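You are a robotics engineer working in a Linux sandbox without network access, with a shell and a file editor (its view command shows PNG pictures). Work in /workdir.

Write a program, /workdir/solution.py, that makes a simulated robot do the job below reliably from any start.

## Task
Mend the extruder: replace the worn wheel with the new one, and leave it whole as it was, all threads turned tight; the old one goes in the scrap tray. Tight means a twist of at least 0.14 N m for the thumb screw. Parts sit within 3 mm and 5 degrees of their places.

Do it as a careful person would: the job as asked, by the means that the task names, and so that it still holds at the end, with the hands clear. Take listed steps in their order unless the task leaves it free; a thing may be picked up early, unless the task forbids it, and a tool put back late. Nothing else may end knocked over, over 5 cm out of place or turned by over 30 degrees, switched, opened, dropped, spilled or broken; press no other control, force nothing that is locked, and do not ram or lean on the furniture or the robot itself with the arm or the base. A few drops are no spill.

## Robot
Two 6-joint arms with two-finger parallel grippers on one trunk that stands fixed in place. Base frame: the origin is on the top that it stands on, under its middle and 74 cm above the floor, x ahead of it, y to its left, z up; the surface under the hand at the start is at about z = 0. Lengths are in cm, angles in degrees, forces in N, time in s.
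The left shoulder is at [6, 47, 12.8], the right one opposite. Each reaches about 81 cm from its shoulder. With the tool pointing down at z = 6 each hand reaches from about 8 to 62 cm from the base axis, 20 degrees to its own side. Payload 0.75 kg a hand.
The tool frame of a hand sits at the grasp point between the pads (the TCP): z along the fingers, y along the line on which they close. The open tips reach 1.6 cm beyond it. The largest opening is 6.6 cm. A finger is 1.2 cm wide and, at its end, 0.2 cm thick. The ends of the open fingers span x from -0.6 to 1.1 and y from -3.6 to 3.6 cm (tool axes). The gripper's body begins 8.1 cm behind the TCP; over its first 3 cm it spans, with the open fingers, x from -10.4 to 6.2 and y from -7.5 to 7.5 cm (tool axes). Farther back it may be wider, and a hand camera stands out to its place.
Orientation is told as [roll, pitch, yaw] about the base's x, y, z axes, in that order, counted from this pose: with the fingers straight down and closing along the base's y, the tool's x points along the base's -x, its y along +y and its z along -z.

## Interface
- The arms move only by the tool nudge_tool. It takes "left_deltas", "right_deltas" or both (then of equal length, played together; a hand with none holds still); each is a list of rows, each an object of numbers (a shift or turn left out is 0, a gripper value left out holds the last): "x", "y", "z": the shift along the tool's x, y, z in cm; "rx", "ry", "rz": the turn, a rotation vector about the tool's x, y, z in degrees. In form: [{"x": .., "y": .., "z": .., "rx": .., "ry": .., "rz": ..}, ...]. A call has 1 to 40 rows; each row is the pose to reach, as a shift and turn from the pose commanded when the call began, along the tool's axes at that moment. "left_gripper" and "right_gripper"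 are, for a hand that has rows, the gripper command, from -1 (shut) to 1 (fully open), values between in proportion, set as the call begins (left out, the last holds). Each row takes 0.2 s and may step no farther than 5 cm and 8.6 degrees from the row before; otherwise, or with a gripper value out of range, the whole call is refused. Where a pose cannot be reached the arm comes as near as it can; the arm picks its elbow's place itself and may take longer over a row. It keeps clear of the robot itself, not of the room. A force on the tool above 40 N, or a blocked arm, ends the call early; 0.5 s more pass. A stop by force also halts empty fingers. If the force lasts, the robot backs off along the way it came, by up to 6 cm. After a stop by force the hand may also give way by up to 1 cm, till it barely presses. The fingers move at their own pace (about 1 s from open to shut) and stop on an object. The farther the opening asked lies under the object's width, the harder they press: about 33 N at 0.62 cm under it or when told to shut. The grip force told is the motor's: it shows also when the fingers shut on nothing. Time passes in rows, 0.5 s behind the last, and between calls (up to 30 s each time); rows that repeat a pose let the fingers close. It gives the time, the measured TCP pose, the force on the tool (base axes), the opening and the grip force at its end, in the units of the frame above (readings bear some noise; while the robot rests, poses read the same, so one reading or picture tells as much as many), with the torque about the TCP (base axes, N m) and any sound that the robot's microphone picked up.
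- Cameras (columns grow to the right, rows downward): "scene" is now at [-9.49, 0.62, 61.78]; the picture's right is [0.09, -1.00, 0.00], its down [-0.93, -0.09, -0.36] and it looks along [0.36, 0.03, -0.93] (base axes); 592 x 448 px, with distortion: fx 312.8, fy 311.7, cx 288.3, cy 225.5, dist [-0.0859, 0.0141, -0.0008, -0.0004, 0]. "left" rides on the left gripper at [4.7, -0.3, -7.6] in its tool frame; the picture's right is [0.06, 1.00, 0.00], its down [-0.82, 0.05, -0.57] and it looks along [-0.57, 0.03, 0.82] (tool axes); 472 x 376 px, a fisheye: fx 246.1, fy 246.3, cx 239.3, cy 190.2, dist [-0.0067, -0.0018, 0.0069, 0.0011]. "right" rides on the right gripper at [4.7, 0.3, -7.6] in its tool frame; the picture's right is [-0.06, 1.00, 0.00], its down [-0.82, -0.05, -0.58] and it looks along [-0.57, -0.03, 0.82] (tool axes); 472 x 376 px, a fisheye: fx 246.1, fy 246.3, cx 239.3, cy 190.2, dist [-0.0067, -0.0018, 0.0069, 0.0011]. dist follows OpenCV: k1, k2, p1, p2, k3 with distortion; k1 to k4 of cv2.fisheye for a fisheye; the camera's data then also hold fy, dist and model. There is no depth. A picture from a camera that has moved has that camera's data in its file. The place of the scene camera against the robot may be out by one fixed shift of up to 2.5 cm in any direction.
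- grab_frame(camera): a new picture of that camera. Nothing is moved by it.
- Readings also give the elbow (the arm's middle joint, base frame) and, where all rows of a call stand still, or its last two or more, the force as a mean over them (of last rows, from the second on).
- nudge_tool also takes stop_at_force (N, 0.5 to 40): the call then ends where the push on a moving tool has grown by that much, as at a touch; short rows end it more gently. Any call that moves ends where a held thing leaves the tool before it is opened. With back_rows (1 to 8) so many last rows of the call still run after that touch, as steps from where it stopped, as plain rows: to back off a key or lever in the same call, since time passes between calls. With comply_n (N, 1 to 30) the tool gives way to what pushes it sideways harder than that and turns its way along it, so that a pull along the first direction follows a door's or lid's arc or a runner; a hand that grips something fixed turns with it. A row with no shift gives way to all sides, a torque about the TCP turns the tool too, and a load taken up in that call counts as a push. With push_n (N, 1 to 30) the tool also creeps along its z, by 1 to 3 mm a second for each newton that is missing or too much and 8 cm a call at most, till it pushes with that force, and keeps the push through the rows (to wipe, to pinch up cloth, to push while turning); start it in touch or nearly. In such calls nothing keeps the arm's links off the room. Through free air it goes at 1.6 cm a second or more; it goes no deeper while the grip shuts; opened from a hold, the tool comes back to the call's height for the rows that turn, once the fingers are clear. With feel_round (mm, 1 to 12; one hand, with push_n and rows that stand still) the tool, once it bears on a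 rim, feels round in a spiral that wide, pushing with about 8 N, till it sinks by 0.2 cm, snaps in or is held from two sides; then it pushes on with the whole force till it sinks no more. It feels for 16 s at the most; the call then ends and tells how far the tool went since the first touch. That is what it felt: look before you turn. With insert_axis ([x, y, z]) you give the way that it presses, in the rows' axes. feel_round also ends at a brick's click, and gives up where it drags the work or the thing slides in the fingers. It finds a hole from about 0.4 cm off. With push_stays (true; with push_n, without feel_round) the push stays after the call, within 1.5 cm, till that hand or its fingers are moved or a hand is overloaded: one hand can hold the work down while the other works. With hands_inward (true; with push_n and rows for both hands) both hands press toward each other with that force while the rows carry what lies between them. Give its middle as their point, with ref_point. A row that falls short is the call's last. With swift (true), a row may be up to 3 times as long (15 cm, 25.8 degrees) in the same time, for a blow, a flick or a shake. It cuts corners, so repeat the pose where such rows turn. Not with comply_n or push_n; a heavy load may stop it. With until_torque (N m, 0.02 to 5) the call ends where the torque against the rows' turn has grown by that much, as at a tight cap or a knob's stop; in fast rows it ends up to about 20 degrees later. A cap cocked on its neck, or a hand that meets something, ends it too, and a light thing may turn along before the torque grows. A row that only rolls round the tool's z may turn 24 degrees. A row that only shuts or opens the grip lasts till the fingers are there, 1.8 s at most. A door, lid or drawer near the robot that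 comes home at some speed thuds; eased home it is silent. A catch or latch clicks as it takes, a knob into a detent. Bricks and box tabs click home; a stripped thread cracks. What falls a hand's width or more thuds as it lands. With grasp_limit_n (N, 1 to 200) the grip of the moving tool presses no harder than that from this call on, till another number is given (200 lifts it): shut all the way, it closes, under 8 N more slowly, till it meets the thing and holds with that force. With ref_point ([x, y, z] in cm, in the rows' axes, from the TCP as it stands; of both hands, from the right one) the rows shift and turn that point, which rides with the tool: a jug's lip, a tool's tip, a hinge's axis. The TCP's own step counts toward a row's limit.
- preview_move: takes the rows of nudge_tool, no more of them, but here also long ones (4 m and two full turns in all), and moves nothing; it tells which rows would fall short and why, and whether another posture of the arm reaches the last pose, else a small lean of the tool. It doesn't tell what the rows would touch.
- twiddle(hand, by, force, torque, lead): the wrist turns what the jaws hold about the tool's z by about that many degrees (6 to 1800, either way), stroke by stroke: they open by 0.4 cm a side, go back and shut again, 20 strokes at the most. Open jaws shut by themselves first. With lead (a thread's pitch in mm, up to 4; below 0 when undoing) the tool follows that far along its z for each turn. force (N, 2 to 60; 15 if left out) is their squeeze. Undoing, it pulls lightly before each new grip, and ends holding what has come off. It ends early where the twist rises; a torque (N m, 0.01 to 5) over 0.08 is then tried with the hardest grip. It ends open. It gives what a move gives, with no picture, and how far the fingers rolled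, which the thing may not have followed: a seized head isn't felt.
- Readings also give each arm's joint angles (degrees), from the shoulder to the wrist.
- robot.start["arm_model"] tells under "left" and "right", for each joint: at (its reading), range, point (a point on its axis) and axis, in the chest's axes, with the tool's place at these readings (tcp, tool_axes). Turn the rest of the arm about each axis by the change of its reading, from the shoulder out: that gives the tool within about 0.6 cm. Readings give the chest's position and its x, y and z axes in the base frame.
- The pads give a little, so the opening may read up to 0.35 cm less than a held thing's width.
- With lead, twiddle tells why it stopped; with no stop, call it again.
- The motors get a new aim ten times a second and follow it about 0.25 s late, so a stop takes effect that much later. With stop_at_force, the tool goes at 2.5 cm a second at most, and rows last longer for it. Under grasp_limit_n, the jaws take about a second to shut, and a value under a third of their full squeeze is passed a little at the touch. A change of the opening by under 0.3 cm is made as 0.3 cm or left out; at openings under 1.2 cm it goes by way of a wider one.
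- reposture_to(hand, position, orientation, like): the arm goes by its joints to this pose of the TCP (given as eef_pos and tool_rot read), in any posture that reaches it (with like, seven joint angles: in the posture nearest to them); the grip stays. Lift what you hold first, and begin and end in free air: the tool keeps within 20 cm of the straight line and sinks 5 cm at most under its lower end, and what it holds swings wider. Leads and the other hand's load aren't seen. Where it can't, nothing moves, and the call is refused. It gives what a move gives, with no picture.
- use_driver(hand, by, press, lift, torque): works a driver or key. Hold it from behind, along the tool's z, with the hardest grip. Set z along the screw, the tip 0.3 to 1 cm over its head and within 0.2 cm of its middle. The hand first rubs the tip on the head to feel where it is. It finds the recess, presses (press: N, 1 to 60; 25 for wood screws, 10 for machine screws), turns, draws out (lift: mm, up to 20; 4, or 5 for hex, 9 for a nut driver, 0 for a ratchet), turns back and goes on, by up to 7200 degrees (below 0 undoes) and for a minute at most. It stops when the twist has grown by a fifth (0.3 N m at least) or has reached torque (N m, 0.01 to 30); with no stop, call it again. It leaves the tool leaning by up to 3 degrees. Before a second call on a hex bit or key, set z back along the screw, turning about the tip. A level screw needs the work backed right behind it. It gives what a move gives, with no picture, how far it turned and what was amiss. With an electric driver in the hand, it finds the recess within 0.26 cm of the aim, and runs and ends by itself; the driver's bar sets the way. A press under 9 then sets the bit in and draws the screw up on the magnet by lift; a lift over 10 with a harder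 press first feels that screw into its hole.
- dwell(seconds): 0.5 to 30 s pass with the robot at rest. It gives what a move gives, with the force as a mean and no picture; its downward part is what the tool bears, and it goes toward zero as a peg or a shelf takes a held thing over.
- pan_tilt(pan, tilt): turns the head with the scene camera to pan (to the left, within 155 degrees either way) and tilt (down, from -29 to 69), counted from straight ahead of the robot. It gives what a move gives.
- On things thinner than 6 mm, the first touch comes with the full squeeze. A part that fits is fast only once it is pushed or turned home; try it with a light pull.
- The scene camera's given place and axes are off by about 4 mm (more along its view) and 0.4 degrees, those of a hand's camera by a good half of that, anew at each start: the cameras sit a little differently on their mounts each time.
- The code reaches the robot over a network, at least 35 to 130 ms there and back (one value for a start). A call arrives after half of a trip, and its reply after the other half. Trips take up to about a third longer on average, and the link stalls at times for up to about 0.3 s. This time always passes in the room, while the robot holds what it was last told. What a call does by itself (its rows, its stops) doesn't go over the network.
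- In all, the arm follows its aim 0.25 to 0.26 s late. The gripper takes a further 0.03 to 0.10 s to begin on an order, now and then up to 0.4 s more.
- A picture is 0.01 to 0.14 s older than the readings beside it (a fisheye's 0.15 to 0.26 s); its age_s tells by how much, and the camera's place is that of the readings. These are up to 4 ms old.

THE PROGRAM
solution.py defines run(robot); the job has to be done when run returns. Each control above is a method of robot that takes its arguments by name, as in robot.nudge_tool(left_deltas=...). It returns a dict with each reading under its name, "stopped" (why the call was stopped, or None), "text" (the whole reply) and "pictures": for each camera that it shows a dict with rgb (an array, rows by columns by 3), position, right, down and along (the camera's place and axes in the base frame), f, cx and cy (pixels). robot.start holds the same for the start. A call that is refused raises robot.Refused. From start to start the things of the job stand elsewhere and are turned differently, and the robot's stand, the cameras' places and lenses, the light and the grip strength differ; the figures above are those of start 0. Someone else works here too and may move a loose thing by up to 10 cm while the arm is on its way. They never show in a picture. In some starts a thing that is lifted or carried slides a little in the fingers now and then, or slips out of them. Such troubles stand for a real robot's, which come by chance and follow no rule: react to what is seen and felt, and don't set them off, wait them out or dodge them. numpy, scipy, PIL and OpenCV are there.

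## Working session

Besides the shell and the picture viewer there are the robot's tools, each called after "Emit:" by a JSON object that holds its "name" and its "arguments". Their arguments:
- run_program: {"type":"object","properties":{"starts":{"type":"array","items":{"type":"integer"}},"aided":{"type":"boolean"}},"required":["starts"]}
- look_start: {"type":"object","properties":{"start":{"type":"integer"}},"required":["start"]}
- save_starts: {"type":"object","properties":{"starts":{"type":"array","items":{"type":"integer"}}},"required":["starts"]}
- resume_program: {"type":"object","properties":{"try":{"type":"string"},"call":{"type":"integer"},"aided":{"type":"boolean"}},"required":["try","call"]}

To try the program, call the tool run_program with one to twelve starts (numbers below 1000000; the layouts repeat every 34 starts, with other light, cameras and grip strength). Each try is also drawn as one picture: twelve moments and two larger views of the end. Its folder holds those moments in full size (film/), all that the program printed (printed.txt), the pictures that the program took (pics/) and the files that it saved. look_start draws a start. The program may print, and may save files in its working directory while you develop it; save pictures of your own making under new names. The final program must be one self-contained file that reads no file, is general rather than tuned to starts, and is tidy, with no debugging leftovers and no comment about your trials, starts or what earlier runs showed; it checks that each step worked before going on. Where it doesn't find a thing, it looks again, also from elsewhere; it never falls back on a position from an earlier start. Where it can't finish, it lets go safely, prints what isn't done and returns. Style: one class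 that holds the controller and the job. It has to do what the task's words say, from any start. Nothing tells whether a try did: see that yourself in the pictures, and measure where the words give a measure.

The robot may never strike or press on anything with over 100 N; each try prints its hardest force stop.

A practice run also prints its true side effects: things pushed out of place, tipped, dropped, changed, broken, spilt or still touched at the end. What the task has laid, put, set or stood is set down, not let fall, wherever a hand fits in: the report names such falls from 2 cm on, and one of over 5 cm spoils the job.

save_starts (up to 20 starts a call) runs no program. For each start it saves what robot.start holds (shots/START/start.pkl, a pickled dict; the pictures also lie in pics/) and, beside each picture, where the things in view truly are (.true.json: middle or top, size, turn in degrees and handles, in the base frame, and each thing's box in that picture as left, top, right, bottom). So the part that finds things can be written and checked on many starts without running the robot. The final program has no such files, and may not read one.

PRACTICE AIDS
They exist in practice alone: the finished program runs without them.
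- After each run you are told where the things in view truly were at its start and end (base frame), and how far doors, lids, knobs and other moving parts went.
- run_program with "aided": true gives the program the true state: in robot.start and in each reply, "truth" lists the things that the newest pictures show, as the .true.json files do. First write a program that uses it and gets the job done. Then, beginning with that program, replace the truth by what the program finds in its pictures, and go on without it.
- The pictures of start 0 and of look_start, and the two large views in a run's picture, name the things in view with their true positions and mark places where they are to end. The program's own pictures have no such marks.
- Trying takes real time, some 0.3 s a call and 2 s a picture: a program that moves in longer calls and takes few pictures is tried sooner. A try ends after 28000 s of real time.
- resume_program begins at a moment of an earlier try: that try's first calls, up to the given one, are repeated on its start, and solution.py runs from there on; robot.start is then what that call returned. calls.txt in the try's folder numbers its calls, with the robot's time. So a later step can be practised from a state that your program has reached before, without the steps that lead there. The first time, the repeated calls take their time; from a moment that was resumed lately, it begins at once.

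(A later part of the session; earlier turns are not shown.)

```bash
cd /workdir && sed -n 1,480p dev/part_job.py
```

```text
from part_find import *

# ---------------------------------------------------------------- the things and the robot

POST, TIP = 4.6, 9.2
BODY = [prism(0, 0, 4.5, 7.0, 0.05, 0, 0.7, "wood"), prism(0, 0, 2.914, 5.62, 0.6, 4.55, 5.4, "yellow"),
        prism(0, 0, 2.2, 5.2, 0.3, 0.7, 4.55), prism(0, 0, 4.3, 1.35, 0.1, 5.4, 6.6), rod(0, 0, 0.27, 5.4, 9.25),
        rod(0, POST, 0.6, 5.4, 8.7), rod(0, -POST, 0.6, 5.4, 8.7), hole(0, POST, 0.27, 8.7), hole(0, -POST, 0.27, 8.7)]
CLOSED = BODY + [prism(0, 0, 1.2, 5.6, 0.6, 8.7, 9.5, "purple"), rod(0, 0, 2.4, 7.0, 7.6),
                 rod(0, POST, 1.1, 9.5, 11.3), rod(0, -POST, 1.1, 9.5, 11.3)]
BULK = [BODY[0], prism(0, 0, 3.0, 5.7, 0.6, 0, 6.6), BODY[3], prism(0, 0, 1.2, 5.6, 0.6, 6.6, 9.5)]
WHEEL = [rod(0, 0, 0.72, 0.08, 1.52, "brass"), hole(0, 0, 0.3, 1.52)]
WORN = [rod(0, 0, 0.72, 0.08, 1.52, "dull")]
GEAR = [rod(0, 0, 2.35, 0, 0.6, "white"), rod(0, 0, 0.9, 0.6, 1.6), hole(0, 0, 0.3, 1.6)]
BRIDGE = [prism(0, 0, 1.2, 5.6, 0.6, 0, 0.8, "purple"), hole(0, 0, 0.32, 0.8),
          rod(0, POST, 1.1, 0.8, 2.6), rod(0, -POST, 1.1, 0.8, 2.6)]
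TRAY = [prism(0, 0, 4.5, 6.0, 1.0, 0, 2.5, "red")]
BLOCK = [prism(0, 0, 2.2, 4.6, 0.4, 0, 1.8, "wood")]
MAST = [rod(0, 0, 4.7, 0, 6.2), rod(0, 0, 3.2, 6.2, 12.5)] + [rod(3 - 0.37 * z, 0, 2.6, z, z + 4) for z in range(12, 52, 4)]

TRAVEL = 15.0
SCREW_GRIP = 11.35
WRIST = 160.0
SLACK = np.array([(-0.2, -2.75, -1.0, -0.4, -0.5, -0.4), (0.2, 0.3, 0.4, 0.4, 0.5, 0.4)])
SURE_SLACK = np.array([(9, -2.0, -0.55, 9, -0.2, 9), (-9, -0.25, 0.1, -9, 0.2, -9)])
JOINT_STEP = np.array([0.03, 0.12, 0.06, 0.06, 0.06, 0.15])


def thing(name, model, **grasp):
    return SimpleNamespace(name=name, model=model, frame=None, **grasp)


def hand_points(opening):
    """Points on the fingers, their rail, the camera and the bracket opposite, in the tool frame."""
    inner = opening / 2
    slices = [(-0.1, 0.9, inner, inner + 0.2, 1.5), (-0.7, 1.2, inner, inner + 1.1, 0),
              (-1.4, 1.5, inner, inner + 2.4, -2), (-1.6, 1.6, inner, inner + 3, -4), (-1.6, 1.6, inner, inner + 3, -6),
              (-2.5, 2.5, 0, 7.5, -8.1), (-2.5, 2.5, 0, 7.5, -11), (3, 6.2, 0, 1.5, -6.5), (3, 6.2, 0, 1.5, -10),
              (-10.4, -4, 0, 2.8, -8.1), (-10.4, -4, 0, 2.8, -14)]
    return np.array([(x, side * y, z) for x0, x1, y0, y1, z in slices for side in (1, -1)
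                     for x in np.linspace(x0, x1, int((x1 - x0) / 2.5) + 2)
                     for y in np.linspace(y0, y1, int((y1 - y0) / 2.5) + 2)])


def hold(part, lean=0.0):
    """The tool's pose in the frame of a part that it grips, leaning about the line of its pads."""
    return level((0, 0, part.height), 90) @ DOWN @ pose(turn=(0, lean, 0)) @ pose((-0.3, 0, -1.1))


class Mender:
    """Drives the right arm by its camera and does the job."""

    def __init__(self, robot):
        self.robot, self.now = robot, robot.start
        self.arm = robot.start["arm_model"]["right"]
        self.shoulder = np.array(self.arm["point"][0][:2])
        self.aim = self.read()
        self.error = np.zeros(6)
        self.mount = self.extruder = self.room = None
        self.head_shift = np.zeros(3)
        self.held = self.in_hand = None
        self.bridge = thing("bridge", BRIDGE, seat=8.7, width=2.27, opening=3.8, height=0.65)
        self.gear = thing("gear", GEAR, seat=7.0, width=1.67, opening=3.2, height=1.3)
        self.worn = thing("worn wheel", WORN, seat=5.4, width=1.33, opening=2.4, height=1.1)
        self.wheel = thing("new wheel", WHEEL, seat=5.4, width=1.33, opening=2.4, height=1.1)
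        self.tray, self.block = thing("tray", TRAY), thing("screw block", BLOCK)
        self.things = [self.bridge, self.gear, self.worn, self.wheel, self.tray, self.block]
        self.turned_in = set()

    # ------------------------------------------------------------ readings

    def call(self, name, **arguments):
        reply = getattr(self.robot, name)(**arguments)
        if "right_eef_pos" in reply:
            self.now = reply
        return reply

    def read(self, hand="right"):
        """The tool's pose as the motors tell it."""
        frame = pose(self.now[hand + "_eef_pos"])
        frame[:3, :3] = Rotation.from_euler("xyz", self.now[hand + "_tool_rot"], degrees=True).as_matrix()
        return frame @ DOWN

    def jacobian(self):
        frame, lines = np.eye(4), []
        for at, angle, point, axis in zip(self.arm["at"], self.now["right_joint angles"],
                                          np.array(self.arm["point"]), np.array(self.arm["axis"])):
            if axis.any():
                lines.append((carry(frame, point), frame[:3, :3] @ axis))
                frame = frame @ pose(point, axis * (angle - at)) @ pose(-point)
        tcp = carry(frame, self.arm["tcp"])
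        return np.array([np.r_[np.radians(np.cross(axis, tcp - point)), axis] for point, axis in lines]).T

    def tool(self):
        """The tool's true pose: the reading, put right by the joints' errors."""
        return moved(self.read(), self.jacobian() @ self.error)

    def load(self):
        """The pose of the part in the hand."""
        return self.tool() @ self.in_hand

    def width(self):
        return self.now["right_gripper_width"]

    def wrist(self):
        return self.now["right_joint angles"][-1]

    def force(self):
        return np.array(self.now.get("right_mean force", self.now["right_contact_force"]))

    def bearing(self, frame):
        x, y = frame[:2, 3] - self.shoulder
        return np.degrees(np.arctan2(y, x))

    def slack(self):
        """How far each joint's command is ahead of the joint."""
        return np.clip(np.linalg.solve(self.jacobian(), gap(self.aim, self.read())), *SLACK)

    # ------------------------------------------------------------ moves

    @staticmethod
    def rows(path):
        return [dict(zip(("x", "y", "z", "rx", "ry", "rz"), np.r_[p[:3, 3], turn_of(p)].tolist())) for p in path]

    def path(self, aim, pace):
        """Rows that lead straight to an aim, rolling the way that keeps the wrist within its range."""
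        change = inv(self.aim) @ aim
        wrist = self.wrist() + self.bearing(aim) - self.bearing(self.aim)
        roll = wrap(wrist + yaw_of(change)) - wrist
        lean = turn_of(change @ level(0, -roll))
        n = int(max(np.linalg.norm(change[:3, 3]) / pace, np.hypot(np.linalg.norm(lean), roll) / 8)) + 1
        return [pose(change[:3, 3] * s, lean * s) @ level(0, roll * s) for s in np.arange(1, n + 1) / n]

    def play(self, path, opening=None, **options):
        """Runs rows. Gives False where a torque limit ended them; any other stop is trouble."""
        if opening is not None:
            options["right_gripper"] = float(np.clip(opening / 3.3 - 1, -1, 1))
        while path:
            head, path = path[:40], path[40:]
            stopped = self.call("nudge_tool", right_deltas=self.rows(head), **options)["stopped"]
            self.aim = self.read() if stopped else self.aim @ head[-1]
            if stopped and "torque grew" in stopped:
                return False
            if stopped:
                raise RuntimeError(stopped)
            if self.held and not self.holds(self.held):
                raise RuntimeError(f"the {self.held.name} has left the fingers")
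            path = [inv(head[-1]) @ p for p in path]
        return True

    def steer(self, aim, pace=3.0, **options):
        path = self.path(aim, pace)
        self.play(path + path[-1:], **options)

    def aim_for(self, goal):
        return moved(goal, np.r_[0, 0, 0.4, 0, 0, 0] - self.jacobian() @ self.error)

    def go(self, goal, **options):
        """A move through free air; it ends within about a centimetre of the goal."""
        self.steer(self.aim_for(goal), **options)
        self.aim = moved(self.read(), self.jacobian() @ self.slack())
        if np.linalg.norm(gap(goal, self.tool())[:3]) > 3:
            raise RuntimeError("the arm fell short")

    def step(self, goal):
        """A short move that takes up the slack of the joints that have to turn back."""
        jacobian, slack, change = self.jacobian(), self.slack(), gap(goal, self.tool())
        wanted = np.linalg.solve(jacobian, change)
        taken = np.where(wanted > 0, np.maximum(SURE_SLACK[1] - slack, 0), np.minimum(SURE_SLACK[0] - slack, 0))
        taken[np.abs(wanted) < JOINT_STEP] = 0
        self.steer(moved(self.aim, change + jacobian @ taken), pace=1.5)

    def settle(self, goal, tolerance=0.07, tries=5):
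        for _ in range(tries):
            if (np.abs(gap(goal, self.tool())) < tolerance * np.array([1, 1, 2, 10, 10, 10])).all():
                return
            self.step(goal)

    def press(self, goal_at, floor, limit=7.0):
        """Steps down the line of poses goal_at(height) to the floor. Gives False if it is held up."""
        stalls = 0
        while (before := self.tool()[2, 3] - goal_at(0)[2, 3]) > floor:
            self.step(goal_at(before - 0.3))
            stalled = self.tool()[2, 3] - goal_at(0)[2, 3] > before - 0.12
            stalls = stalls + 1 if stalled else 0
            if self.force()[2] > (limit if stalled else limit + 7) or stalls == 3:
                return self.tool()[2, 3] - goal_at(0)[2, 3] <= floor
        return True

    def roll(self, angle, sink=0.0, pace=20.0, about=0.0, **options):
        """Rolls the hand clockwise about a line along the fingers, `about` cm ahead of their middle."""
        n, axis = int(abs(angle) / pace) + 1, pose((about, 0, 0))
        return self.play([axis @ level((0, 0, sink * s), angle * s) @ inv(axis)
                          for s in np.arange(1, n + 1) / n], **options)

    def grip(self, opening):
        self.play([np.eye(4)], opening)

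    def holds(self, part):
        return abs(self.width() - part.width) < 0.35

    def rise(self, height=TRAVEL):
        if self.tool()[2, 3] < height - 1.5:
            self.go(raised(self.tool(), height - self.tool()[2, 3]))

    def over(self, goal, height=TRAVEL, **options):
        """Goes over a pose. The hand turns over the extruder, where it has room on all sides."""
        goal = raised(goal, height - goal[2, 3])
        self.rise()
        if np.linalg.norm(gap(goal, self.tool())[3:]) > 10:
            for turned in (self.tool(), goal.copy()):
                turned[:3, 3] = carry(self.extruder, (0, 0, max(height, TRAVEL)))
                if np.linalg.norm(gap(turned, self.tool())) > 4:
                    self.go(turned)
        self.go(goal, **options)

    def park(self):
        """Takes the right hand up and out of the head camera's way."""
        self.rise(24)
        self.go(level((*self.shoulder + (14, 9), 30), 90) @ DOWN)

    def park_left(self):
        start = self.read("left")[:3, 3]
        side = np.array(self.robot.start["arm_model"]["left"]["point"][0][:2]) + (24, 0)
        if start[1] < side[1] - 8:
            top = max(start[2], 35)
            line = np.vstack([np.linspace(start, (*start[:2], top), 7)[1:], np.linspace((*start[:2], top), (*side, top), 24)])
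            self.call("nudge_tool", left_deltas=self.rows([pose(p) for p in carry(inv(self.read("left")), line)]))

    # ------------------------------------------------------------ looking

    def calibrate(self):
        """Finds the hand camera's place on the gripper from the fingers' outline."""
        mounts = []
        for opening in (6.6, 4.6, 2.6):
            self.play([np.eye(4)] * 3, opening)
            view = develop(self.call("grab_frame", camera="right")["pictures"]["right"])
            given = inv(view.camera) @ self.read()
            found = fit(view, finger_model(self.width()), given, given, (0.4, 0.4, 0.4, 0, 0, 0), 16)
            if found.share > 0.6:
                mounts.append(inv(found.frame))
        if not mounts:
            raise RuntimeError("the fingers' outline is not clear")
        self.mount = np.mean(mounts, axis=0)

    def look(self):
        view = develop(self.call("grab_frame", camera="right")["pictures"]["right"])
        mask_fingers(view, self.mount, self.width())
        view.camera = self.tool() @ self.mount
        if self.held:
            self.held.frame = self.load()
        return view

    def look_from_head(self, pan=0.0):
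        self.call("pan_tilt", pan=pan, tilt=68.0)
        self.call("dwell", seconds=0.5)
        view = develop(self.call("grab_frame", camera="scene")["pictures"]["scene"])
        view.camera = pose(self.head_shift) @ view.camera
        return view

    def solids(self, *without):
        """The shapes and poses of all that is known to stand about."""
        known = [(t.model, t.frame) for t in self.things if t.frame is not None and t not in without]
        return known + [(MAST, np.eye(4)), (BULK, self.extruder)]

    def in_sight(self, view, margin, *without):
        """The map of the places on the top that nothing known hides."""
        points = np.insert(GRID, 2, 0.5, axis=2)[::2, ::2]
        covered = sum(hidden(carry(inv(frame), points.reshape(-1, 3)), carry(inv(frame), view.camera[:3, 3]), model, margin)
                      for model, frame in self.solids(*without))
        return cv2.resize(np.float32(covered == 0).reshape(points.shape[:2]), GRID.shape[1::-1])

    def on_shaft(self, part):
        return part.frame is not None and np.linalg.norm(carry(inv(self.extruder), part.frame[:3, 3])[:2]) < 1 \
            and part.frame[2, 3] < TIP

    def orient(self):
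        """Looks at the extruder and takes the joints' errors from its outline."""
        view = self.look()
        closed = self.on_shaft(self.bridge) and self.held is not self.bridge
        others = [(t.model, inv(view.camera) @ t.frame) for t in self.things
                  if t.frame is not None and not (closed and self.on_shaft(t))]
        for search in (10, 30):
            found = fit(view, CLOSED if closed else BODY, inv(view.camera) @ self.extruder, inv(self.mount),
                        (1, 1, 1, 3, 3, 3), search, others)
            if found.share > 0.55 and found.count > 60:
                view.camera = self.extruder @ inv(found.frame)
                self.error = np.linalg.solve(self.jacobian(), gap(view.camera @ inv(self.mount), self.read()))
                return view
        raise RuntimeError("the extruder's outline is not clear")

    def refine(self, view, part, spread, search):
        """Fits a part's outline near its known pose; the spread is along and about its own axes."""
        start = inv(view.camera) @ part.frame
        found = fit(view, part.model, start, start, spread, search)
        found.frame = view.camera @ found.frame
        return found

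    def follow(self, part, search=16):
        """Looks again at a part on the top."""
        found = self.refine(self.look(), part, (0.7, 0.7, 0, 0, 0, 4 * (part is self.bridge)), search)
        if found.count < 8 or np.linalg.norm(gap(found.frame, part.frame)[:3]) > 1.5:
            raise RuntimeError(f"the {part.name} is not where it was")
        part.frame = found.frame

    def outlooks(self):
        """Views of the top from ever more places."""
        yield self.look()
        for yaw in (90, 180, 0, -80):
            self.over(level(self.extruder[:3, 3], yaw) @ DOWN, 22)
            yield self.look()
        self.park()
        yield self.look_from_head()
        for x, y, yaw in ((2, -24, 90), (20, -24, 90), (20, -8, 0), (10, 6, 90), (4, -14, 160)):
            self.over(level((x, y, 0), yaw) @ DOWN, 26)
            yield self.look()

    def sight(self, view, item):
        """Looks for a thing anywhere on the top in one view."""
        found = spot(view, item.model, self.in_sight(view, 0.2, item) * (self.room > 0))
        if found.score > 0.3:
            near = item.frame is not None and np.linalg.norm(gap(found.frame, item.frame)[:2]) < 12 and item.frame[2, 3] < 1.5
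            item.frame = raised(found.frame, item.frame[2, 3] * near if near else 0)
        return found.score > 0.3

    def seek(self, item):
        if not any(self.sight(view, item) for view in self.outlooks()):
            item.frame = None
            raise RuntimeError(f"the {item.name} is not to be seen")

    # ------------------------------------------------------------ planning

    def clearance(self, points, *without):
        """How far points lie from the nearest thing."""
        cells = np.clip(np.int32((points[:, :2] - GRID[0, 0]) / CELL), 0, np.array(self.room.shape) - 1)
        least = np.minimum(self.room[tuple(cells.T)], points[:, 2] + 1.5)
        for model, frame in self.solids(*without):
            x, y, z = carry(inv(frame), points).T
            for solid in model:
                least = np.minimum(least, np.maximum(plan_distance(solid, x, y), np.maximum(z - solid.top, solid.foot - z)))
        return least

    def choose(self, goals, costs, opening, *without):
        """The number of the cheapest tool pose that is in reach and has room on the way to it."""
        points, costs = hand_points(opening), np.array(costs, float)
        for k in np.argsort(costs)[:150]:
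            goal = goals[k]
            inward = np.r_[self.extruder[:2, 3] - goal[:2, 3], 0] / 2 + (0, 0, TRAVEL - goal[2, 3])
            way = np.vstack([carry(goal, points) + shift for shift in ((0, 0, 0), (0, 0, 3), (0, 0, 7), (0, 0, 12), inward)])
            costs[k] += 20 * max(1.5 - self.clearance(way, *without).min(), 0) - 1000
        for k in np.argsort(costs)[:60]:
            change = inv(self.aim) @ self.aim_for(goals[k])
            wrist = wrap(self.bearing(goals[k]) - yaw_of(goals[k] @ DOWN))
            if abs(wrist) < WRIST and self.in_reach(goals[k]):
                return k
        raise RuntimeError("it is out of reach")

    def in_reach(self, goal):
        above = self.path(self.aim_for(raised(goal, TRAVEL - goal[2, 3])), 6.0)[::-3][::-1]
        low = inv(self.aim) @ self.aim_for(raised(goal, -0.8))
        return "every row is in reach" in self.robot.preview_move(right_deltas=self.rows(above + [low]))["text"]

    def free_place(self, part):
        """A pose for the held part on a bare piece of the top, with room round it."""
        outline = np.insert(footprint(part.model[0], 1.0)[0], 2, 0.3, axis=1)
        places = [level((x, y, 0), yaw_of(self.extruder) + yaw) for x in range(2, 28, 2) for y in range(-34, 6, 2)
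                  for yaw in (0, 90)]
        costs = [20 * max(3.5 - self.clearance(carry(place, outline), part).min(), 0) + abs(wrap(yaw_of(place))) / 15
                 + np.linalg.norm(place[:2, 3] - self.extruder[:2, 3]) / 2 for place in places]
        return places[self.choose([place @ inv(self.in_hand) for place in places], costs, part.opening, part)]

    # ------------------------------------------------------------ handling

    def seat_of(self, part):
        return raised(self.extruder, part.seat)

    def close_on(self, part):
        self.play([np.eye(4)] * 2, 0)
        if not self.holds(part):
            self.grip(part.opening)
            raise RuntimeError(f"the fingers missed the {part.name}")
        self.held, self.in_hand = part, inv(self.tool()) @ part.frame

    def let_go(self):
        part, self.held = self.held, None
        part.frame = self.load()
        self.grip(part.opening)

    def draw_off(self):
        """Lifts the held part straight up off the shaft."""
        for _ in range(10):
            if self.load()[2, 3] > TIP + 0.7:
                return
            axis = level((*self.extruder[:2, 3], self.load()[2, 3] + 0.8), yaw_of(self.load()))
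            self.step(axis @ inv(self.in_hand))
            if self.force()[2] < -16:
                break
        self.step(raised(self.tool(), -0.3))
        self.let_go()
        raise RuntimeError("it does not come off the shaft")

    def take_off(self, part):
        goal = part.frame @ hold(part)
        self.over(goal, opening=part.opening)
        self.orient()
        self.go(raised(goal, TIP + 2.8 - goal[2, 3]))
        self.orient()
        self.settle(raised(goal, 1.2), 0.12)
        self.settle(goal)
        self.close_on(part)
        self.draw_off()

    def approach(self, part):
        """Brings the open hand high over a part on the top, following it if it has moved. Gives the hold."""
        if part.frame is None:
            self.seek(part)
        for _ in range(4):
            known = level(part.frame[:3, 3], yaw_of(part.frame if part is self.bridge else self.extruder))
            options = [(yaw, lean) for yaw in range(-180, 180, 180 if part is self.bridge else 15)
                       for lean in (0, 15, -15, 30, -30)]
            costs = [abs(wrap(yaw + yaw_of(known))) / 30 + abs(lean) / 2 for yaw, lean in options]
            yaw, lean = options[self.choose([known @ level(0, yaw) @ hold(part, lean) for yaw, lean in options],
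                                            costs, part.opening + 0.6, part)]
            known = known @ level(0, yaw)
            self.over(known @ hold(part, lean), opening=part.opening + 0.6)
            self.seek(part)
            if np.linalg.norm(gap(part.frame, known)[:2]) < 1.8 and np.linalg.norm(gap(self.tool(), known)[:2]) < 4:
                turn = wrap(yaw_of(part.frame) - yaw_of(known), 180) * (part is self.bridge)
                part.frame = level(part.frame[:3, 3], yaw_of(known) + turn)
                return hold(part, lean)
        raise RuntimeError(f"the {part.name} does not stay in place")

    def take_up(self, part):
        grasp = self.approach(part)
        self.go(raised(part.frame @ grasp, 4.5))
        self.follow(part, 24)
        self.settle(raised(part.frame @ grasp, 2.2), 0.15)
        self.follow(part)
        if part is self.wheel:
            self.feel_top(part, grasp)
        self.settle(part.frame @ grasp)
        self.follow(part, 8)
        self.settle(part.frame @ grasp, 0.1)
        self.close_on(part)
        self.follow(part, 8)
        self.in_hand = inv(self.tool()) @ self.refine(self.look(), part, (0.3, 0.3, 0, 0, 0, 0), 8).frame

    def feel_top(self, part, grasp):
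        """Touches the top beside a part with the fingertips, which tells how far the part is from the camera."""
        self.settle(raised(part.frame @ grasp, 0.4), 0.15)
        if self.press(lambda z: raised(part.frame @ grasp, z), -1.8):
            raise RuntimeError("the fingers do not meet the top")
        height = carry(self.tool(), finger_corners(self.width(), 0))[:, 2].min()
        part.frame = raised(part.frame, height - part.frame[2, 3])
        self.step(part.frame @ grasp)
        self.follow(part)

    def set_down(self, place):
        goal = place @ inv(self.in_hand)
        self.over(goal)
        self.go(raised(goal, 2.4))
        self.settle(raised(goal, 0.9), 0.2)
        if self.press(lambda z: raised(goal, z), -1.2):
            raise RuntimeError("there is nothing to set it on")
        self.let_go()
        self.rise()

    def thread(self, part):
        """Pecks the held part onto the shaft's tip, correcting the aim after each miss."""
        turns = [0, 180]
        turn = turns[self.choose([raised(self.extruder, TIP) @ level(0, t) @ inv(self.in_hand) for t in turns],
                                 [abs(wrap(yaw_of(self.extruder) + t)) / 30 for t in turns], part.opening, *self.things)]
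        offset = np.zeros(3)

        def goal_at(height):
            return self.extruder @ level(offset + (0, 0, height), turn) @ inv(self.in_hand)

        self.over(goal_at(TIP))
        self.orient()
        self.go(goal_at(TIP + 1.6))
```

```bash
cd /workdir && sed -n 480,700p dev/part_job.py
```

```text
        self.go(goal_at(TIP + 1.6))
        for offset in np.array([(0, 0), (0, 0), (0, -1), (0, 1), (1, 0), (-1, 0), (0, -2), (0, 2)]) @ np.eye(2, 3) * 0.12:
            self.settle(goal_at(TIP + 0.9), 0.15, 2)
            self.watch_load(self.orient())
            self.settle(goal_at(TIP + 0.8), 0.06)
            if self.press(goal_at, TIP - 0.35):
                offset = np.r_[carry(inv(self.extruder), self.load()[:3, 3])[:2], 0]
                return goal_at
            self.step(goal_at(TIP + 1.1))
        raise RuntimeError(f"the {part.name} does not go onto the shaft")

    def watch_load(self, view):
        """Measures how the held part sits in the fingers."""
        part = self.held
        part.frame = self.load()
        spread = (0.1, 0.15, 0.15, 2, 1, 1) if part is self.bridge else (0.05, 0.15, 0.02, 0, 0, 0)
        found = self.refine(view, part, spread, 8)
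        if part is not self.wheel:
            self.in_hand = inv(self.tool()) @ found.frame

    def mesh(self, goal_at):
        """Turns the gear a little under a light push till its teeth drop between the pinion's."""
        for _ in range(8):
            if self.press(goal_at, self.gear.seat + 0.3):
                return
            self.steer(self.aim @ self.in_hand @ level(0, 2.5) @ inv(self.in_hand))
            self.in_hand = self.in_hand @ level(0, -2.5)

    # ------------------------------------------------------------ thumb screws

    def reach_screw(self, side):
        goal = self.extruder @ level((0, side * POST, SCREW_GRIP), 90) @ DOWN
        self.over(goal, opening=3.2)
        self.orient()
        self.go(raised(goal, 2.0))
        self.settle(raised(goal, 0.5), 0.15)
        self.orient()
        self.settle(goal, 0.06)
        return goal

    def stroke(self, centre, way, sink, **options):
        """One turn of the wrist with the screw's head in the fingers. Gives the angle and whether it ran free."""
        self.roll(-way * WRIST - self.wrist())
        self.settle(level(centre[:3, 3], yaw_of(self.tool() @ DOWN)) @ DOWN, 0.1, 3)
        self.play([np.eye(4)] * 2, 0)
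        if abs(self.width() - 1.85) > 0.2:
            self.grip(3.2)
            raise RuntimeError("the fingers missed the screw's head")
        start = self.wrist()
        free = self.roll(way * 2 * WRIST, sink, **options)
        angle = abs(self.wrist() - start)
        self.grip(3.2)
        return angle, free

    def undo(self, side):
        centre = self.reach_screw(side)
        for k in range(6):
            self.stroke(raised(centre, 0.05 * k), -1, -0.07)
        self.rise()

    def tighten(self, side):
        if side in self.turned_in:
            self.undo(side)
        self.turned_in.add(side)
        centre, total = self.reach_screw(side), 0
        for k in range(10):
            angle, free = self.stroke(raised(centre, max(0.15 - 0.05 * k, 0)), 1, 0.07 if k < 6 else 0.25,
                                      pace=12, until_torque=0.1)
            total += angle
            if not free and self.nip(centre) > 0.18:
                self.rise()
                if total < 900:
                    raise RuntimeError("the screw jams")
                return
        raise RuntimeError("the screw does not come tight")

    def nip(self, centre):
        """Turns a seated screw on till the pads slip on its head. Gives the twist."""
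        self.roll(-self.wrist() - 25)
        self.settle(level(centre[:3, 3], yaw_of(self.tool() @ DOWN)) @ DOWN @ pose((-0.15, 0, 0.05)), 0.06)
        self.play([np.eye(4)] * 2, 0)
        twists = []
        for _ in range(12):
            self.roll(4, about=0.15)
            twists.append(self.now["right_torque"][2])
        self.grip(3.2)
        return np.convolve(twists, np.ones(3) / 3, "valid").max()

    # ------------------------------------------------------------ the job

    def find_extruder(self):
        """Finds the extruder from the head, then from the hand; the hand's finding sets the frame."""
        self.rise(34)
        self.park_left()
        self.park()
        self.calibrate()
        self.head_shift, self.error = np.zeros(3), np.zeros(6)
        for pan in (0, -25, 25):
            rough = spot(self.look_from_head(pan), CLOSED)
            if rough.score > 0.2:
                break
        else:
            raise RuntimeError("the extruder is not to be seen")
        yaw = yaw_of(rough.frame)
        self.go(level((*rough.frame[:2, 3], 19), yaw + 90) @ DOWN, opening=4.6)
        view = self.look()
        near = spot(view, CLOSED, np.linalg.norm(GRID - rough.frame[:2, 3], axis=2) < 8)
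        if near.score < 0.1:
            raise RuntimeError("the hand does not see the extruder")
        found = SimpleNamespace(frame=inv(view.camera) @ level(near.frame[:3, 3], yaw + wrap(yaw_of(near.frame) - yaw, 180)))
        for _ in range(3):
            found = fit(view, CLOSED, found.frame, found.frame, (1, 1, 1, 4, 4, 4), 12)
        if found.share < 0.6:
            raise RuntimeError("the extruder's outline is not clear")
        seen = view.camera @ found.frame

        def upright(x):
            return level((seen[0, 3] + x[0], seen[1, 3] + x[1], 0), yaw_of(seen) + x[2])

        def errors(x):
            return np.linalg.solve(self.jacobian(), gap(upright(x) @ inv(seen) @ self.read(), self.read()))

        slopes = np.stack([errors(e) - errors(np.zeros(3)) for e in np.eye(3)], 1)
        best = np.linalg.lstsq(slopes, -errors(np.zeros(3)), rcond=None)[0]
        self.extruder, self.error = upright(best), errors(best)
        self.head_shift = self.extruder[:3, 3] - rough.frame[:3, 3]
        for part in (self.bridge, self.gear, self.worn):
            part.frame = self.seat_of(part)

    def survey(self):
        """Maps the loose things and all else that stands on the top."""
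        self.park()
        view = self.look_from_head()
        self.room = np.ones(GRID.shape[:2])
        for item in (self.tray, self.block, self.wheel):
            self.sight(view, item)
        strange = (from_above(view, view.maps["green"], 0) < 0.3) & (self.in_sight(view, 1.5) > 0.5)
        strange = cv2.morphologyEx(np.uint8(strange), cv2.MORPH_OPEN, np.ones((13, 13)))
        self.room = cv2.distanceTransform(1 - strange, cv2.DIST_L2, 5) * CELL
        self.over(self.extruder @ hold(self.bridge))
        if self.wheel.frame is None:
            self.seek(self.wheel)

    def set_aside(self, part):
        if self.on_shaft(part):
            self.take_off(part)
            self.set_down(self.free_place(part))

    def scrap(self):
        if self.on_shaft(self.worn):
            self.take_off(self.worn)
        elif self.held is not self.worn:
            self.take_up(self.worn)
        self.rise()
        self.seek(self.tray)
        for _ in range(4):
            known = self.tray.frame
            options = [(carry(known, (x, y, 0.4)), yaw, lean) for x in (-1.2, 0, 1.2) for y in (-2.6, 0, 2.6)
                       for yaw in (0, -45, 45) for lean in (0, 15, 30, 45)]
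            places = [level(at, yaw) @ pose(turn=(lean, 0, 0)) for at, yaw, lean in options]
            costs = [np.linalg.norm(at[:2] - known[:2, 3]) / 2 + abs(yaw) / 20 + lean / 4 for at, yaw, lean in options]
            place = places[self.choose([p @ inv(self.in_hand) for p in places], costs, 2.4, self.tray, self.worn)]
            self.over(place @ inv(self.in_hand))
            self.seek(self.tray)
            if np.linalg.norm(gap(self.tray.frame, known)[:2]) < 0.8:
                self.set_down(pose(gap(self.tray.frame, known)[:3]) @ place)
                return
        raise RuntimeError("the tray does not stay in place")

    def mount_part(self, part):
        self.take_up(part)
        goal_at = self.thread(part)
        if part is self.gear:
            self.mesh(goal_at)
        self.press(goal_at, part.seat - 0.3, 12)
        if self.load()[2, 3] > part.seat + 0.3:
            raise RuntimeError(f"the {part.name} does not go down to its seat")
        self.let_go()
        part.frame = self.seat_of(part)
        self.rise()

    def recover(self):
        """Gets the hand empty and up again; a part that is still held is set down."""
        part = self.held
        if part and not self.holds(part):
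            part.frame = self.held = None
        elif part:
            part.frame = self.load()
            if self.on_shaft(part):
                self.draw_off()
            self.rise()
            self.set_down(self.free_place(part))
        self.rise()

    def attempt(self, name, action, *arguments):
        for tries in range(4):
            try:
                if tries:
                    self.recover()
                action(*arguments)
                return True
            except (RuntimeError, self.robot.Refused) as trouble:
                print(f"{name}: {trouble}")
        return False

    def mend(self):
        steps = [("find the extruder", self.find_extruder), ("look over the top", self.survey),
                 ("undo the first screw", self.undo, -1), ("undo the second screw", self.undo, 1),
                 ("take off the bridge", self.set_aside, self.bridge), ("take off the gear", self.set_aside, self.gear),
                 ("put the worn wheel in the tray", self.scrap), ("fit the new wheel", self.mount_part, self.wheel),
                 ("fit the gear", self.mount_part, self.gear), ("fit the bridge", self.mount_part, self.bridge),
                 ("tighten the first screw", self.tighten, -1), ("tighten the second screw", self.tighten, 1)]
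        while steps and self.attempt(*steps[0]):
            steps.pop(0)
        self.attempt("let go", self.recover)
        self.attempt("take the hand away", self.park)
        print("Not done: " + ", ".join(step[0] for step in steps) if steps else "The extruder is mended.")


def run(robot):
    Mender(robot).mend()
```

```bash
cd /workdir && ls runs | tail -5; cut -c1-190 runs/026*/printed.txt | grep -v stroke | head -150
```

```text
022_start1
023_start1
024_start1
025_start33
026_start0
   0     0 ===== find the extruder
   9     9 mount [ 4.79  0.32 -7.78] [(array([ 4.78,  0.32, -7.77]), np.float64(1.0)), (array([ 4.79,  0.32, -7.78]), np.float64(1.0)), (array([ 4.78,  0.31, -7.77]), np.float64(0.8))]
/workdir/dev/part_find.py:30: RuntimeWarning: invalid value encountered in sqrt
  score = allowed * band_mean(green, faces[0], yaw, 0.6, 2.0) ** 0.5
  14    17 extruder [12.05 -6.21  0.  ] -2.642061092766083 err [-0.    0.16  0.33 -1.05  0.71  0.01] shift [-0.95 -2.01  0.  ] spot 0.33 fit 0.99 333
  14    17 ===== look over the top
  19    25 sight tray 0.77 [-0.8  20.59  0.  ] TRUE [ 0.   20.    0.05] -90.0 0
  19    25 sight screw block 0.70 [  7.   -18.29   0.  ] TRUE [  6. -18.   0.] -90.0 0
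  19    25 sight new wheel 0.84 [  0.06 -15.41   0.  ] TRUE [ -0.5 -15.    0. ] -167.0 0
  20    30 ===== undo the first screw
  22    31 orient [ 0.04 -4.2  14.42] err [ 0.34  0.27  0.12 -1.14  0.64  0.39] fit 0.99 333
  25    33 orient [ 0.07 -4.62 11.96] err [ 0.36  0.43 -0.09 -1.2   0.95  0.48] fit 0.99 298
  54    97 ===== undo the second screw
  58   104 orient [ 0.46  4.36 14.94] err [-0.19  0.29  0.15 -1.08  0.65 -0.2 ] fit 0.98 219
  61   107 orient [ 0.05  4.63 11.69] err [-0.22  0.23  0.28 -1.12  0.38 -0.2 ] fit 0.99 188
  92   173 ===== take off the bridge
  96   180 orient [-0.26  0.1  14.08] err [ 0.04  0.27  0.18 -1.07  0.51  0.07] fit 0.98 299
  98   181 orient [-0.04  0.27 12.36] err [ 0.03  0.33  0.06 -1.13  0.66  0.06] fit 0.99 265
 101   185 close bridge 2.27 33.0 moved [-0.02 -0.06 -0.11] F [-0.49  1.34  6.62]
 102   186   step [ 0.09 -0.09  9.36] miss [-0.08  0.09  0.14] F [-0.3  0.6 -3. ]
 103   187   step [ 0.1   0.08 10.38] miss [-0.1  -0.06 -0.21] F [ 1.2  4.1 -0.7]
 104   187 choose [23.95 -9.77  1.63] yaw 87 axis [ 0. -0. -1.] cost 40.4 clear 1.6
 109   194   step [12.25 -3.24  0.71] miss [-0.13  0.01 -0.03] F [-1.  -3.2 -0.9]
 110   195   step [12.14 -3.15  0.48] miss [-0.03 -0.09 -0.08] F [-1.9 -2.4  0.4]
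 111   196   step [12.04 -3.33  0.1 ] miss [0.07 0.09 0.09] F [0.8 0.2 2.2]
 112   196   step [12.05 -3.29 -0.06] miss [ 0.06  0.05 -0.14] F [-1.  -3.4  9.6]
 113   198   step [12.11 -3.19 -0.06] miss [ 0.   -0.04 -0.31] F [-1.2 -2.3 17.3]
 113   198 press -> False
 114   198 let go bridge [12.11 -3.19 -0.06]
 115   200 ===== take off the gear
 117   202 orient [ 0.22  0.27 14.29] err [ 0.01  0.33  0.09 -1.08  0.65  0.04] fit 0.99 258
 119   203 orient [ 0.15  0.37 12.69] err [-0.    0.31  0.   -1.1   0.82  0.18] fit 0.99 237
 124   209 close gear 1.67 32.4 moved [ 0.01  0.02 -0.  ] F [-1.55 -4.59  1.36]
 125   210   step [ 0.   -0.06  7.6 ] miss [0.01 0.05 0.2 ] F [-0.7  1.7 -2.5]
 126   211   step [ 0.   -0.05  8.41] miss [ 0.    0.04 -0.01] F [ 0.9  0.2 -3.3]
 127   212   step [0.02 0.01 9.22] miss [-0.01 -0.01 -0.01] F [ 0.4  0.7 -2.7]
 128   213   step [-0.01  0.01  9.98] miss [ 0.01 -0.    0.04] F [ 0.4  0.1 -3. ]
 129   213 choose [  4.03 -15.64   2.33] yaw 87 axis [-0.  0. -1.] cost 40.5 clear 1.7
 134   220   step [ -7.65 -10.22   0.6 ] miss [ 0.05  0.07 -0.01] F [-0.1  0.5  1.1]
 135   221   step [ -7.47 -10.07   0.28] miss [-0.12 -0.06  0.01] F [1.3 0.3 2.7]
 136   222   step [ -7.5  -10.07   0.06] miss [-0.09 -0.07 -0.07] F [ 2.2 -2.  11.9]
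 137   223   step [ -7.51 -10.06   0.06] miss [-0.08 -0.08 -0.3 ] F [ 3.  -3.8 19.8]
 137   223 press -> False
 138   224 let go gear [ -7.51 -10.06   0.06]
 139   225 ===== put the worn wheel in the tray
 141   227 orient [-0.4   0.07 14.85] err [ 0.19  0.27  0.13 -1.21  0.68  0.21] fit 0.98 240
 143   228 orient [-0.1   0.28 12.66] err [ 0.02  0.25  0.04 -1.15  0.75  0.15] fit 0.98 227
 150   236 close worn wheel 1.33 33.0 moved [ 0.08 -0.01  0.03] F [ 1.17  5.02 -0.01]
 151   237   step [0.03 0.04 6.07] miss [-0.02 -0.03  0.13] F [ 0.3  0.3 -3.2]
 152   238   step [0.   0.03 6.81] miss [-0.01 -0.04  0.06] F [ 1.2  0.2 -3.8]
 153   239   step [0.   0.02 7.73] miss [-0.   -0.02 -0.12] F [ 1.  -0.8 -3.4]
 154   240   step [ 0.02 -0.04  8.5 ] miss [-0.02  0.04  0.03] F [ 0.4 -0.4 -2.9]
 155   241   step [-0.05  0.13  9.31] miss [ 0.04 -0.13 -0.02] F [ 0.4  0.5 -3. ]
 156   242   step [-0.08  0.08 10.2 ] miss [ 0.07 -0.07 -0.09] F [ 0.1  1.5 -2. ]
 158   243 sight tray 0.23 [ 0.64 24.06  0.  ] TRUE [ 0.   20.    0.05] -90.0 0
 160   245 sight tray 0.24 [ 0.28 23.24  0.  ] TRUE [ 0.   20.    0.05] -90.0 0
 163   250 sight tray 0.74 [ 0.02 20.23  0.  ] TRUE [ 0.   20.    0.05] -90.0 0
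 190   250 choose [12.72 11.23  2.58] yaw 90 axis [-0.    0.26 -0.96] cost 5.0 clear 2.4
 194   259 sight tray 0.74 [-0.78 20.19  0.  ] TRUE [ 0.   20.    0.05] -90.0 0
 198   264   step [-0.83 17.52  0.72] miss [-0.06  0.08  0.19] F [0.1 1.5 2.2]
 199   265   step [-0.86 17.57  0.62] miss [-0.03  0.03 -0.2 ] F [ 1.  -1.9  4.5]
 200   266   step [-0.88 17.7   0.6 ] miss [-0.01 -0.09 -0.28] F [ 0.3 -4.5  6.5]
 201   267   step [-0.88 17.71  0.59] miss [-0.   -0.1  -0.29] F [ 0.5 -0.9  8.5]
 201   267 press -> False
 202   268 let go worn wheel [-0.88 17.71  0.59]
 203   270 ===== fit the new wheel
 204   270 choose [ 11.2  -21.38   2.2 ] yaw 132 axis [ 0.  0. -1.] cost 1.4 clear 2.1
 209   277 sight new wheel 0.88 [  0.24 -15.     0.  ] TRUE [ -0.5 -15.    0. ] -167.0 0
 211   279 refine new wheel [  0.13 -14.99   0.  ] 45.0 0.92 33 in hand [0.44 0.06 7.35] was [ 0.52 -0.01  7.35] TRUE [ -0.5 -15.    0. ] -167.0 0
 213   280 refine new wheel [  0.05 -15.03   0.  ] 45.0 0.69 25 in hand [0.21 0.19 4.47] was [0.24 0.1  4.47] TRUE [ -0.5 -15.    0. ] -167.0 0
 215   282   step [ -0.14 -14.7    2.21] miss [-0.02 -0.12 -0.01] F [0.6 0.4 0.9]
 216   283   step [ -0.26 -14.83   1.91] miss [ 0.1  0.  -0. ] F [-0.2  0.3  2.2]
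 217   284   step [ -0.29 -14.74   1.64] miss [ 0.13 -0.09 -0.03] F [-0.8 -1.3 12.4]
 218   285   step [ -0.27 -14.72   1.64] miss [ 0.11 -0.11 -0.3 ] F [-3.1 -3.6 26.8]
 218   285 press -> False
 220   286 refine new wheel [  0.1  -15.     0.05] 45.0 0.58 21 in hand [0.25 0.17 2.12] was [0.24 0.23 2.12] TRUE [ -0.5 -15.    0. ] -167.0 0
 226   291 refine new wheel [  0.05 -15.02   0.05] 45.0 0.61 22 in hand [0.46 0.08 2.24] was [0.48 0.03 2.24] TRUE [ -0.5 -15.    0. ] -167.0 0
 232   298 close new wheel 1.39 32.9 moved [-0.03 -0.1  -0.05] F [1.04 1.25 4.69]
 233   298 refine new wheel [  0.03 -15.13   0.05] 45.0 0.69 20 in hand [0.33 0.05 2.4 ] was [ 0.26 -0.04  2.4 ] TRUE [ -0.5 -15.1   0. ] -167.0 0
 234   298 refine new wheel [  0.03 -15.13   0.05] 45.0 0.66 19 in hand [0.33 0.04 2.4 ] was [ 0.26 -0.04  2.4 ] TRUE [ -0.5 -15.1   0. ] -167.0 0
 235   298 choose [12.09 -5.88 11.6 ] yaw 87 axis [ 0. -0. -1.] cost 0.1 clear 0.6
 240   304 orient [ 0.03  0.09 14.99] err [ 0.07  0.36  0.01 -1.15  0.71  0.23] fit 0.98 239 load [ 0.   -0.27 12.6 ] TRUE [ 0.  -0.3 12.6] 149.0 1
 243   306 orient [ 0.05  0.37 12.44] err [ 0.05  0.37  0.03 -1.18  0.66  0.17] fit 0.99 229 load [ 0.02  0.06 10.05] TRUE [ 0.1  0.1 10. ] 149.0 1
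 243   306 refine new wheel [ 0.04  0.09 10.05] 0.2 0.29 8 in hand [0.3  0.03 2.4 ] was [0.33 0.04 2.4 ] TRUE [ 0.1  0.1 10. ] 149.0 1
 244   307   step [-0.07 -0.1   9.57] miss [0.06 0.08 0.18] F [-0.4 -0.8  0.8]
 245   308   step [ 0.01 -0.    9.06] miss [-0.01 -0.    0.21] F [-1.   2.   3.5]
 246   309   step [-0.01  0.    8.84] miss [ 0.01 -0.   -0.08] F [-0.5 -1.1  1.6]
 246   309 press -> True
 247   310   step [-0.04  0.03  8.66] miss [ 0.02 -0.03 -0.12] F [ 0.  -0.8  2. ]
 248   311   step [-0.06  0.03  8.32] miss [ 0.05 -0.03  0.04] F [-0.6  0.   1.3]
 249   312   step [-0.03  0.    7.97] miss [ 0.02 -0.01  0.05] F [-1.  -0.8  0.9]
 250   313   step [-0.03  0.02  7.58] miss [ 0.01 -0.01  0.09] F [-2.   0.8  2. ]
 251   314   step [-0.04  0.02  7.46] miss [ 0.03 -0.01 -0.18] F [-1.1 -0.9  2. ]
 252   315   step [-0.03  0.    7.11] miss [ 0.03 -0.01  0.05] F [-2.2 -0.1  2. ]
 253   316   step [-0.06  0.01  6.83] miss [ 0.05 -0.02 -0.02] F [-1.8 -0.1  2.7]
 254   317   step [-0.04  0.    6.4 ] miss [0.03 0.01 0.13] F [-1.1  1.   2.3]
 255   318   step [-0.06 -0.03  6.05] miss [0.05 0.03 0.05] F [-1.2 -0.3  1.3]
 256   319   step [-0.06 -0.01  5.88] miss [ 0.04  0.01 -0.13] F [-2.6 -0.7  1.4]
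 257   320   step [-0.06  0.04  5.6 ] miss [ 0.05 -0.04 -0.02] F [-3.  -1.1  2.2]
 258   321   step [-0.07  0.01  5.42] miss [ 0.06 -0.01 -0.12] F [-3.6 -1.2 11. ]
 259   322   step [-0.07  0.02  5.41] miss [ 0.06 -0.02 -0.29] F [-4.4 -4.8 17.8]
 259   322 press -> False
 260   323 let go new wheel [-0.07  0.02  5.41]
 261   324 ===== fit the gear
 262   324 choose [  4.1  -15.61   2.46] yaw 87 axis [ 0.  0. -1.] cost 0.1 clear 1.7
 264   326 sight gear 0.95 [-7.6  -9.95  0.  ] TRUE [-8.  -9.8  0. ] -91.0 0
 266   328 refine gear [ -7.64 -10.13   0.06] -0.0 0.55 48 in hand [0.55 0.13 7.47] was [0.37 0.09 7.47] TRUE [-8.  -9.8  0. ] -91.0 0
 268   329 refine gear [ -7.64 -10.15   0.06] -0.0 0.41 33 in hand [0.26 0.05 4.54] was [0.25 0.05 4.54] TRUE [-8.  -9.8  0. ] -91.0 0
 274   334 refine gear [ -7.63 -10.11   0.06] -0.0 0.28 20 in hand [0.37 0.02 2.4 ] was [0.4  0.04 2.4 ] TRUE [-8.  -9.8  0. ] -91.0 0
 275   336 close gear 1.67 33.1 moved [-0.01  0.04  0.01] F [ 0.28 -2.36  1.19]
 276   336 refine gear [ -7.59 -10.12   0.06] -0.0 0.29 18 in hand [ 0.42 -0.02  2.41] was [0.41 0.01 2.41] TRUE [-7.9 -9.8  0. ] -91.0 0
 277   336 refine gear [ -7.6  -10.12   0.06] -0.0 0.32 20 in hand [ 0.42 -0.02  2.41] was [0.41 0.01 2.41] TRUE [-7.9 -9.8  0. ] -91.0 0
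 278   336 choose [12.05 -5.8  11.61] yaw 87 axis [ 0.  0. -1.] cost 0.1 clear 0.6
 281   340 orient [-0.2   0.06 14.86] err [ 0.01  0.21  0.17 -1.08  0.59  0.17] fit 0.98 196 load [-0.19 -0.37 12.45] TRUE [-0.2 -0.3 12.4] -91.0 1
 284   342 orient [ 0.03  0.39 12.51] err [ 0.03  0.32  0.09 -1.13  0.62  0.06] fit 0.99 213 load [ 0.05 -0.03 10.11] TRUE [ 0.   0.  10.1] -91.0 0
 284   342 refine gear [ 0.05 -0.06 10.11] 0.1 0.44 28 in hand [ 0.44 -0.01  2.4 ] was [ 0.42 -0.02  2.41] TRUE [ 0.   0.  10.1] -91.0 0
 285   343   step [0.08 0.08 9.86] miss [-0.07 -0.08 -0.05] F [-0.4  0.2  1.9]
 286   344   step [ 0.05 -0.04  9.45] miss [-0.04  0.03  0.11] F [0.3 1.3 1.8]
 287   345   step [ 0.03 -0.05  9.19] miss [-0.02  0.05 -0.04] F [-0.1 -0.5  2.3]
 288   346   step [-0.01 -0.02  8.91] miss [ 0.    0.01 -0.02] F [-1.2 -0.4  1.8]
 289   347   step [-0.02  0.    8.52] miss [0.01 0.   0.08] F [-0.2 -1.6  1.9]
 289   347 press -> True
 290   348   step [-0.   -0.    8.26] miss [-0.02  0.01 -0.03] F [-0.4 -1.7  2.5]
 291   349   step [-0.02  0.02  7.92] miss [ 0.   -0.01  0.04] F [ 0.  -2.5  2.3]
 292   350   step [-0.02  0.    7.68] miss [-0.01 -0.   -0.06] F [ 0.1 -2.6  2.3]
 293   351   step [-0.01  0.01  7.43] miss [-0.02  0.   -0.05] F [-0.1  0.8  2.2]
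 294   352   step [-0.02  0.    7.09] miss [-0.    0.    0.04] F [0.4 0.3 1.1]
 294   352 press -> True
 295   352   step [-0.04 -0.02  7.02] miss [ 0.02  0.02 -0.23] F [-0.1 -2.8  8.4]
 296   354   step [-0.04 -0.01  7.02] miss [ 0.02  0.01 -0.3 ] F [-0.7 -1.8 14.8]
 296   354 press -> False
 297   354 let go gear [-0.04 -0.01  7.02]
 298   356 ===== fit the bridge
 299   356 choose [24.01 -9.65  1.69] yaw 88 axis [ 0.  0. -1.] cost 0.1 clear 1.7
 302   359 sight bridge 0.76 [12.3  -3.03  0.  ] TRUE [12.  -3.7  0. ] -90.0 0
 304   361 refine bridge [12.08 -3.22 -0.06] 0.2 1.00 106 in hand [0.41 0.03 6.78] was [ 0.23 -0.2   6.78] TRUE [12.  -3.7  0. ] -90.0 0
 306   362 refine bridge [12.08 -3.21 -0.06] 0.3 1.00 104 in hand [0.23 0.09 3.8 ] was [0.25 0.08 3.8 ] TRUE [12.  -3.7  0. ] -90.0 0
 309   364 refine bridge [12.05 -3.22 -0.06] 0.2 1.00 103 in hand [ 0.31 -0.01  1.69] was [ 0.3  -0.04  1.69] TRUE [12.  -3.7  0. ] -90.0 0
 310   366 close bridge 2.27 32.9 moved [-0.04  0.01 -0.01] F [-0.2  -0.87  4.27]
 311   366 refine bridge [12.   -3.2  -0.06] 0.0 1.00 79 in hand [ 0.3  -0.01  1.68] was [ 0.32 -0.06  1.68] TRUE [12.  -3.7  0. ] -90.0 0
 312   366 refine bridge [12.   -3.21 -0.06] 0.2 0.99 77 in hand [ 0.31 -0.01  1.68] was [ 0.32 -0.06  1.68] TRUE [12.  -3.7  0. ] -90.0 0
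 313   366 choose [12.05 -5.9  10.88] yaw 87 axis [ 0. -0. -1.] cost 0.1 clear 0.7
 316   370 orient [ 0.22  0.07 14.12] err [-0.    0.01  0.53 -1.12  0.23  0.15] fit 0.97 91 load [ 0.23 -0.28 12.45] TRUE [ 0.2 -0.2 12.4] -90.0 2
 319   372 orient [-0.01  0.34 11.73] err [ 0.02  0.28  0.07 -1.15  0.64  0.14] fit 0.98 131 load [-0.01  0.02 10.06] TRUE [ 0.  0. 10.] -90.0 1
 319   372 refine bridge [-0.01 -0.   10.1 ] 0.1 0.92 73 in hand [ 0.32 -0.    1.63] was [ 0.31 -0.01  1.68] TRUE [ 0.  0. 10.] -90.0 1
 320   373   step [-0.03 -0.05  9.65] miss [0.03 0.04 0.15] F [ 0.9  4.1 -0.4]
 321   374   step [-0.03 -0.02  9.25] miss [0.03 0.03 0.09] F [ 0.5  5.5 -0.5]
 322   375   step [0.01 0.01 9.09] miss [-0.01 -0.01 -0.13] F [0.4 0.2 2.2]
 323   376   step [-0.02 -0.01  8.87] miss [ 0.02  0.01 -0.08] F [-0.7 -1.   1.2]
 324   377   step [-0.02 -0.03  8.82] miss [ 0.02  0.03 -0.25] F [-1.1 -2.9  8.5]
```

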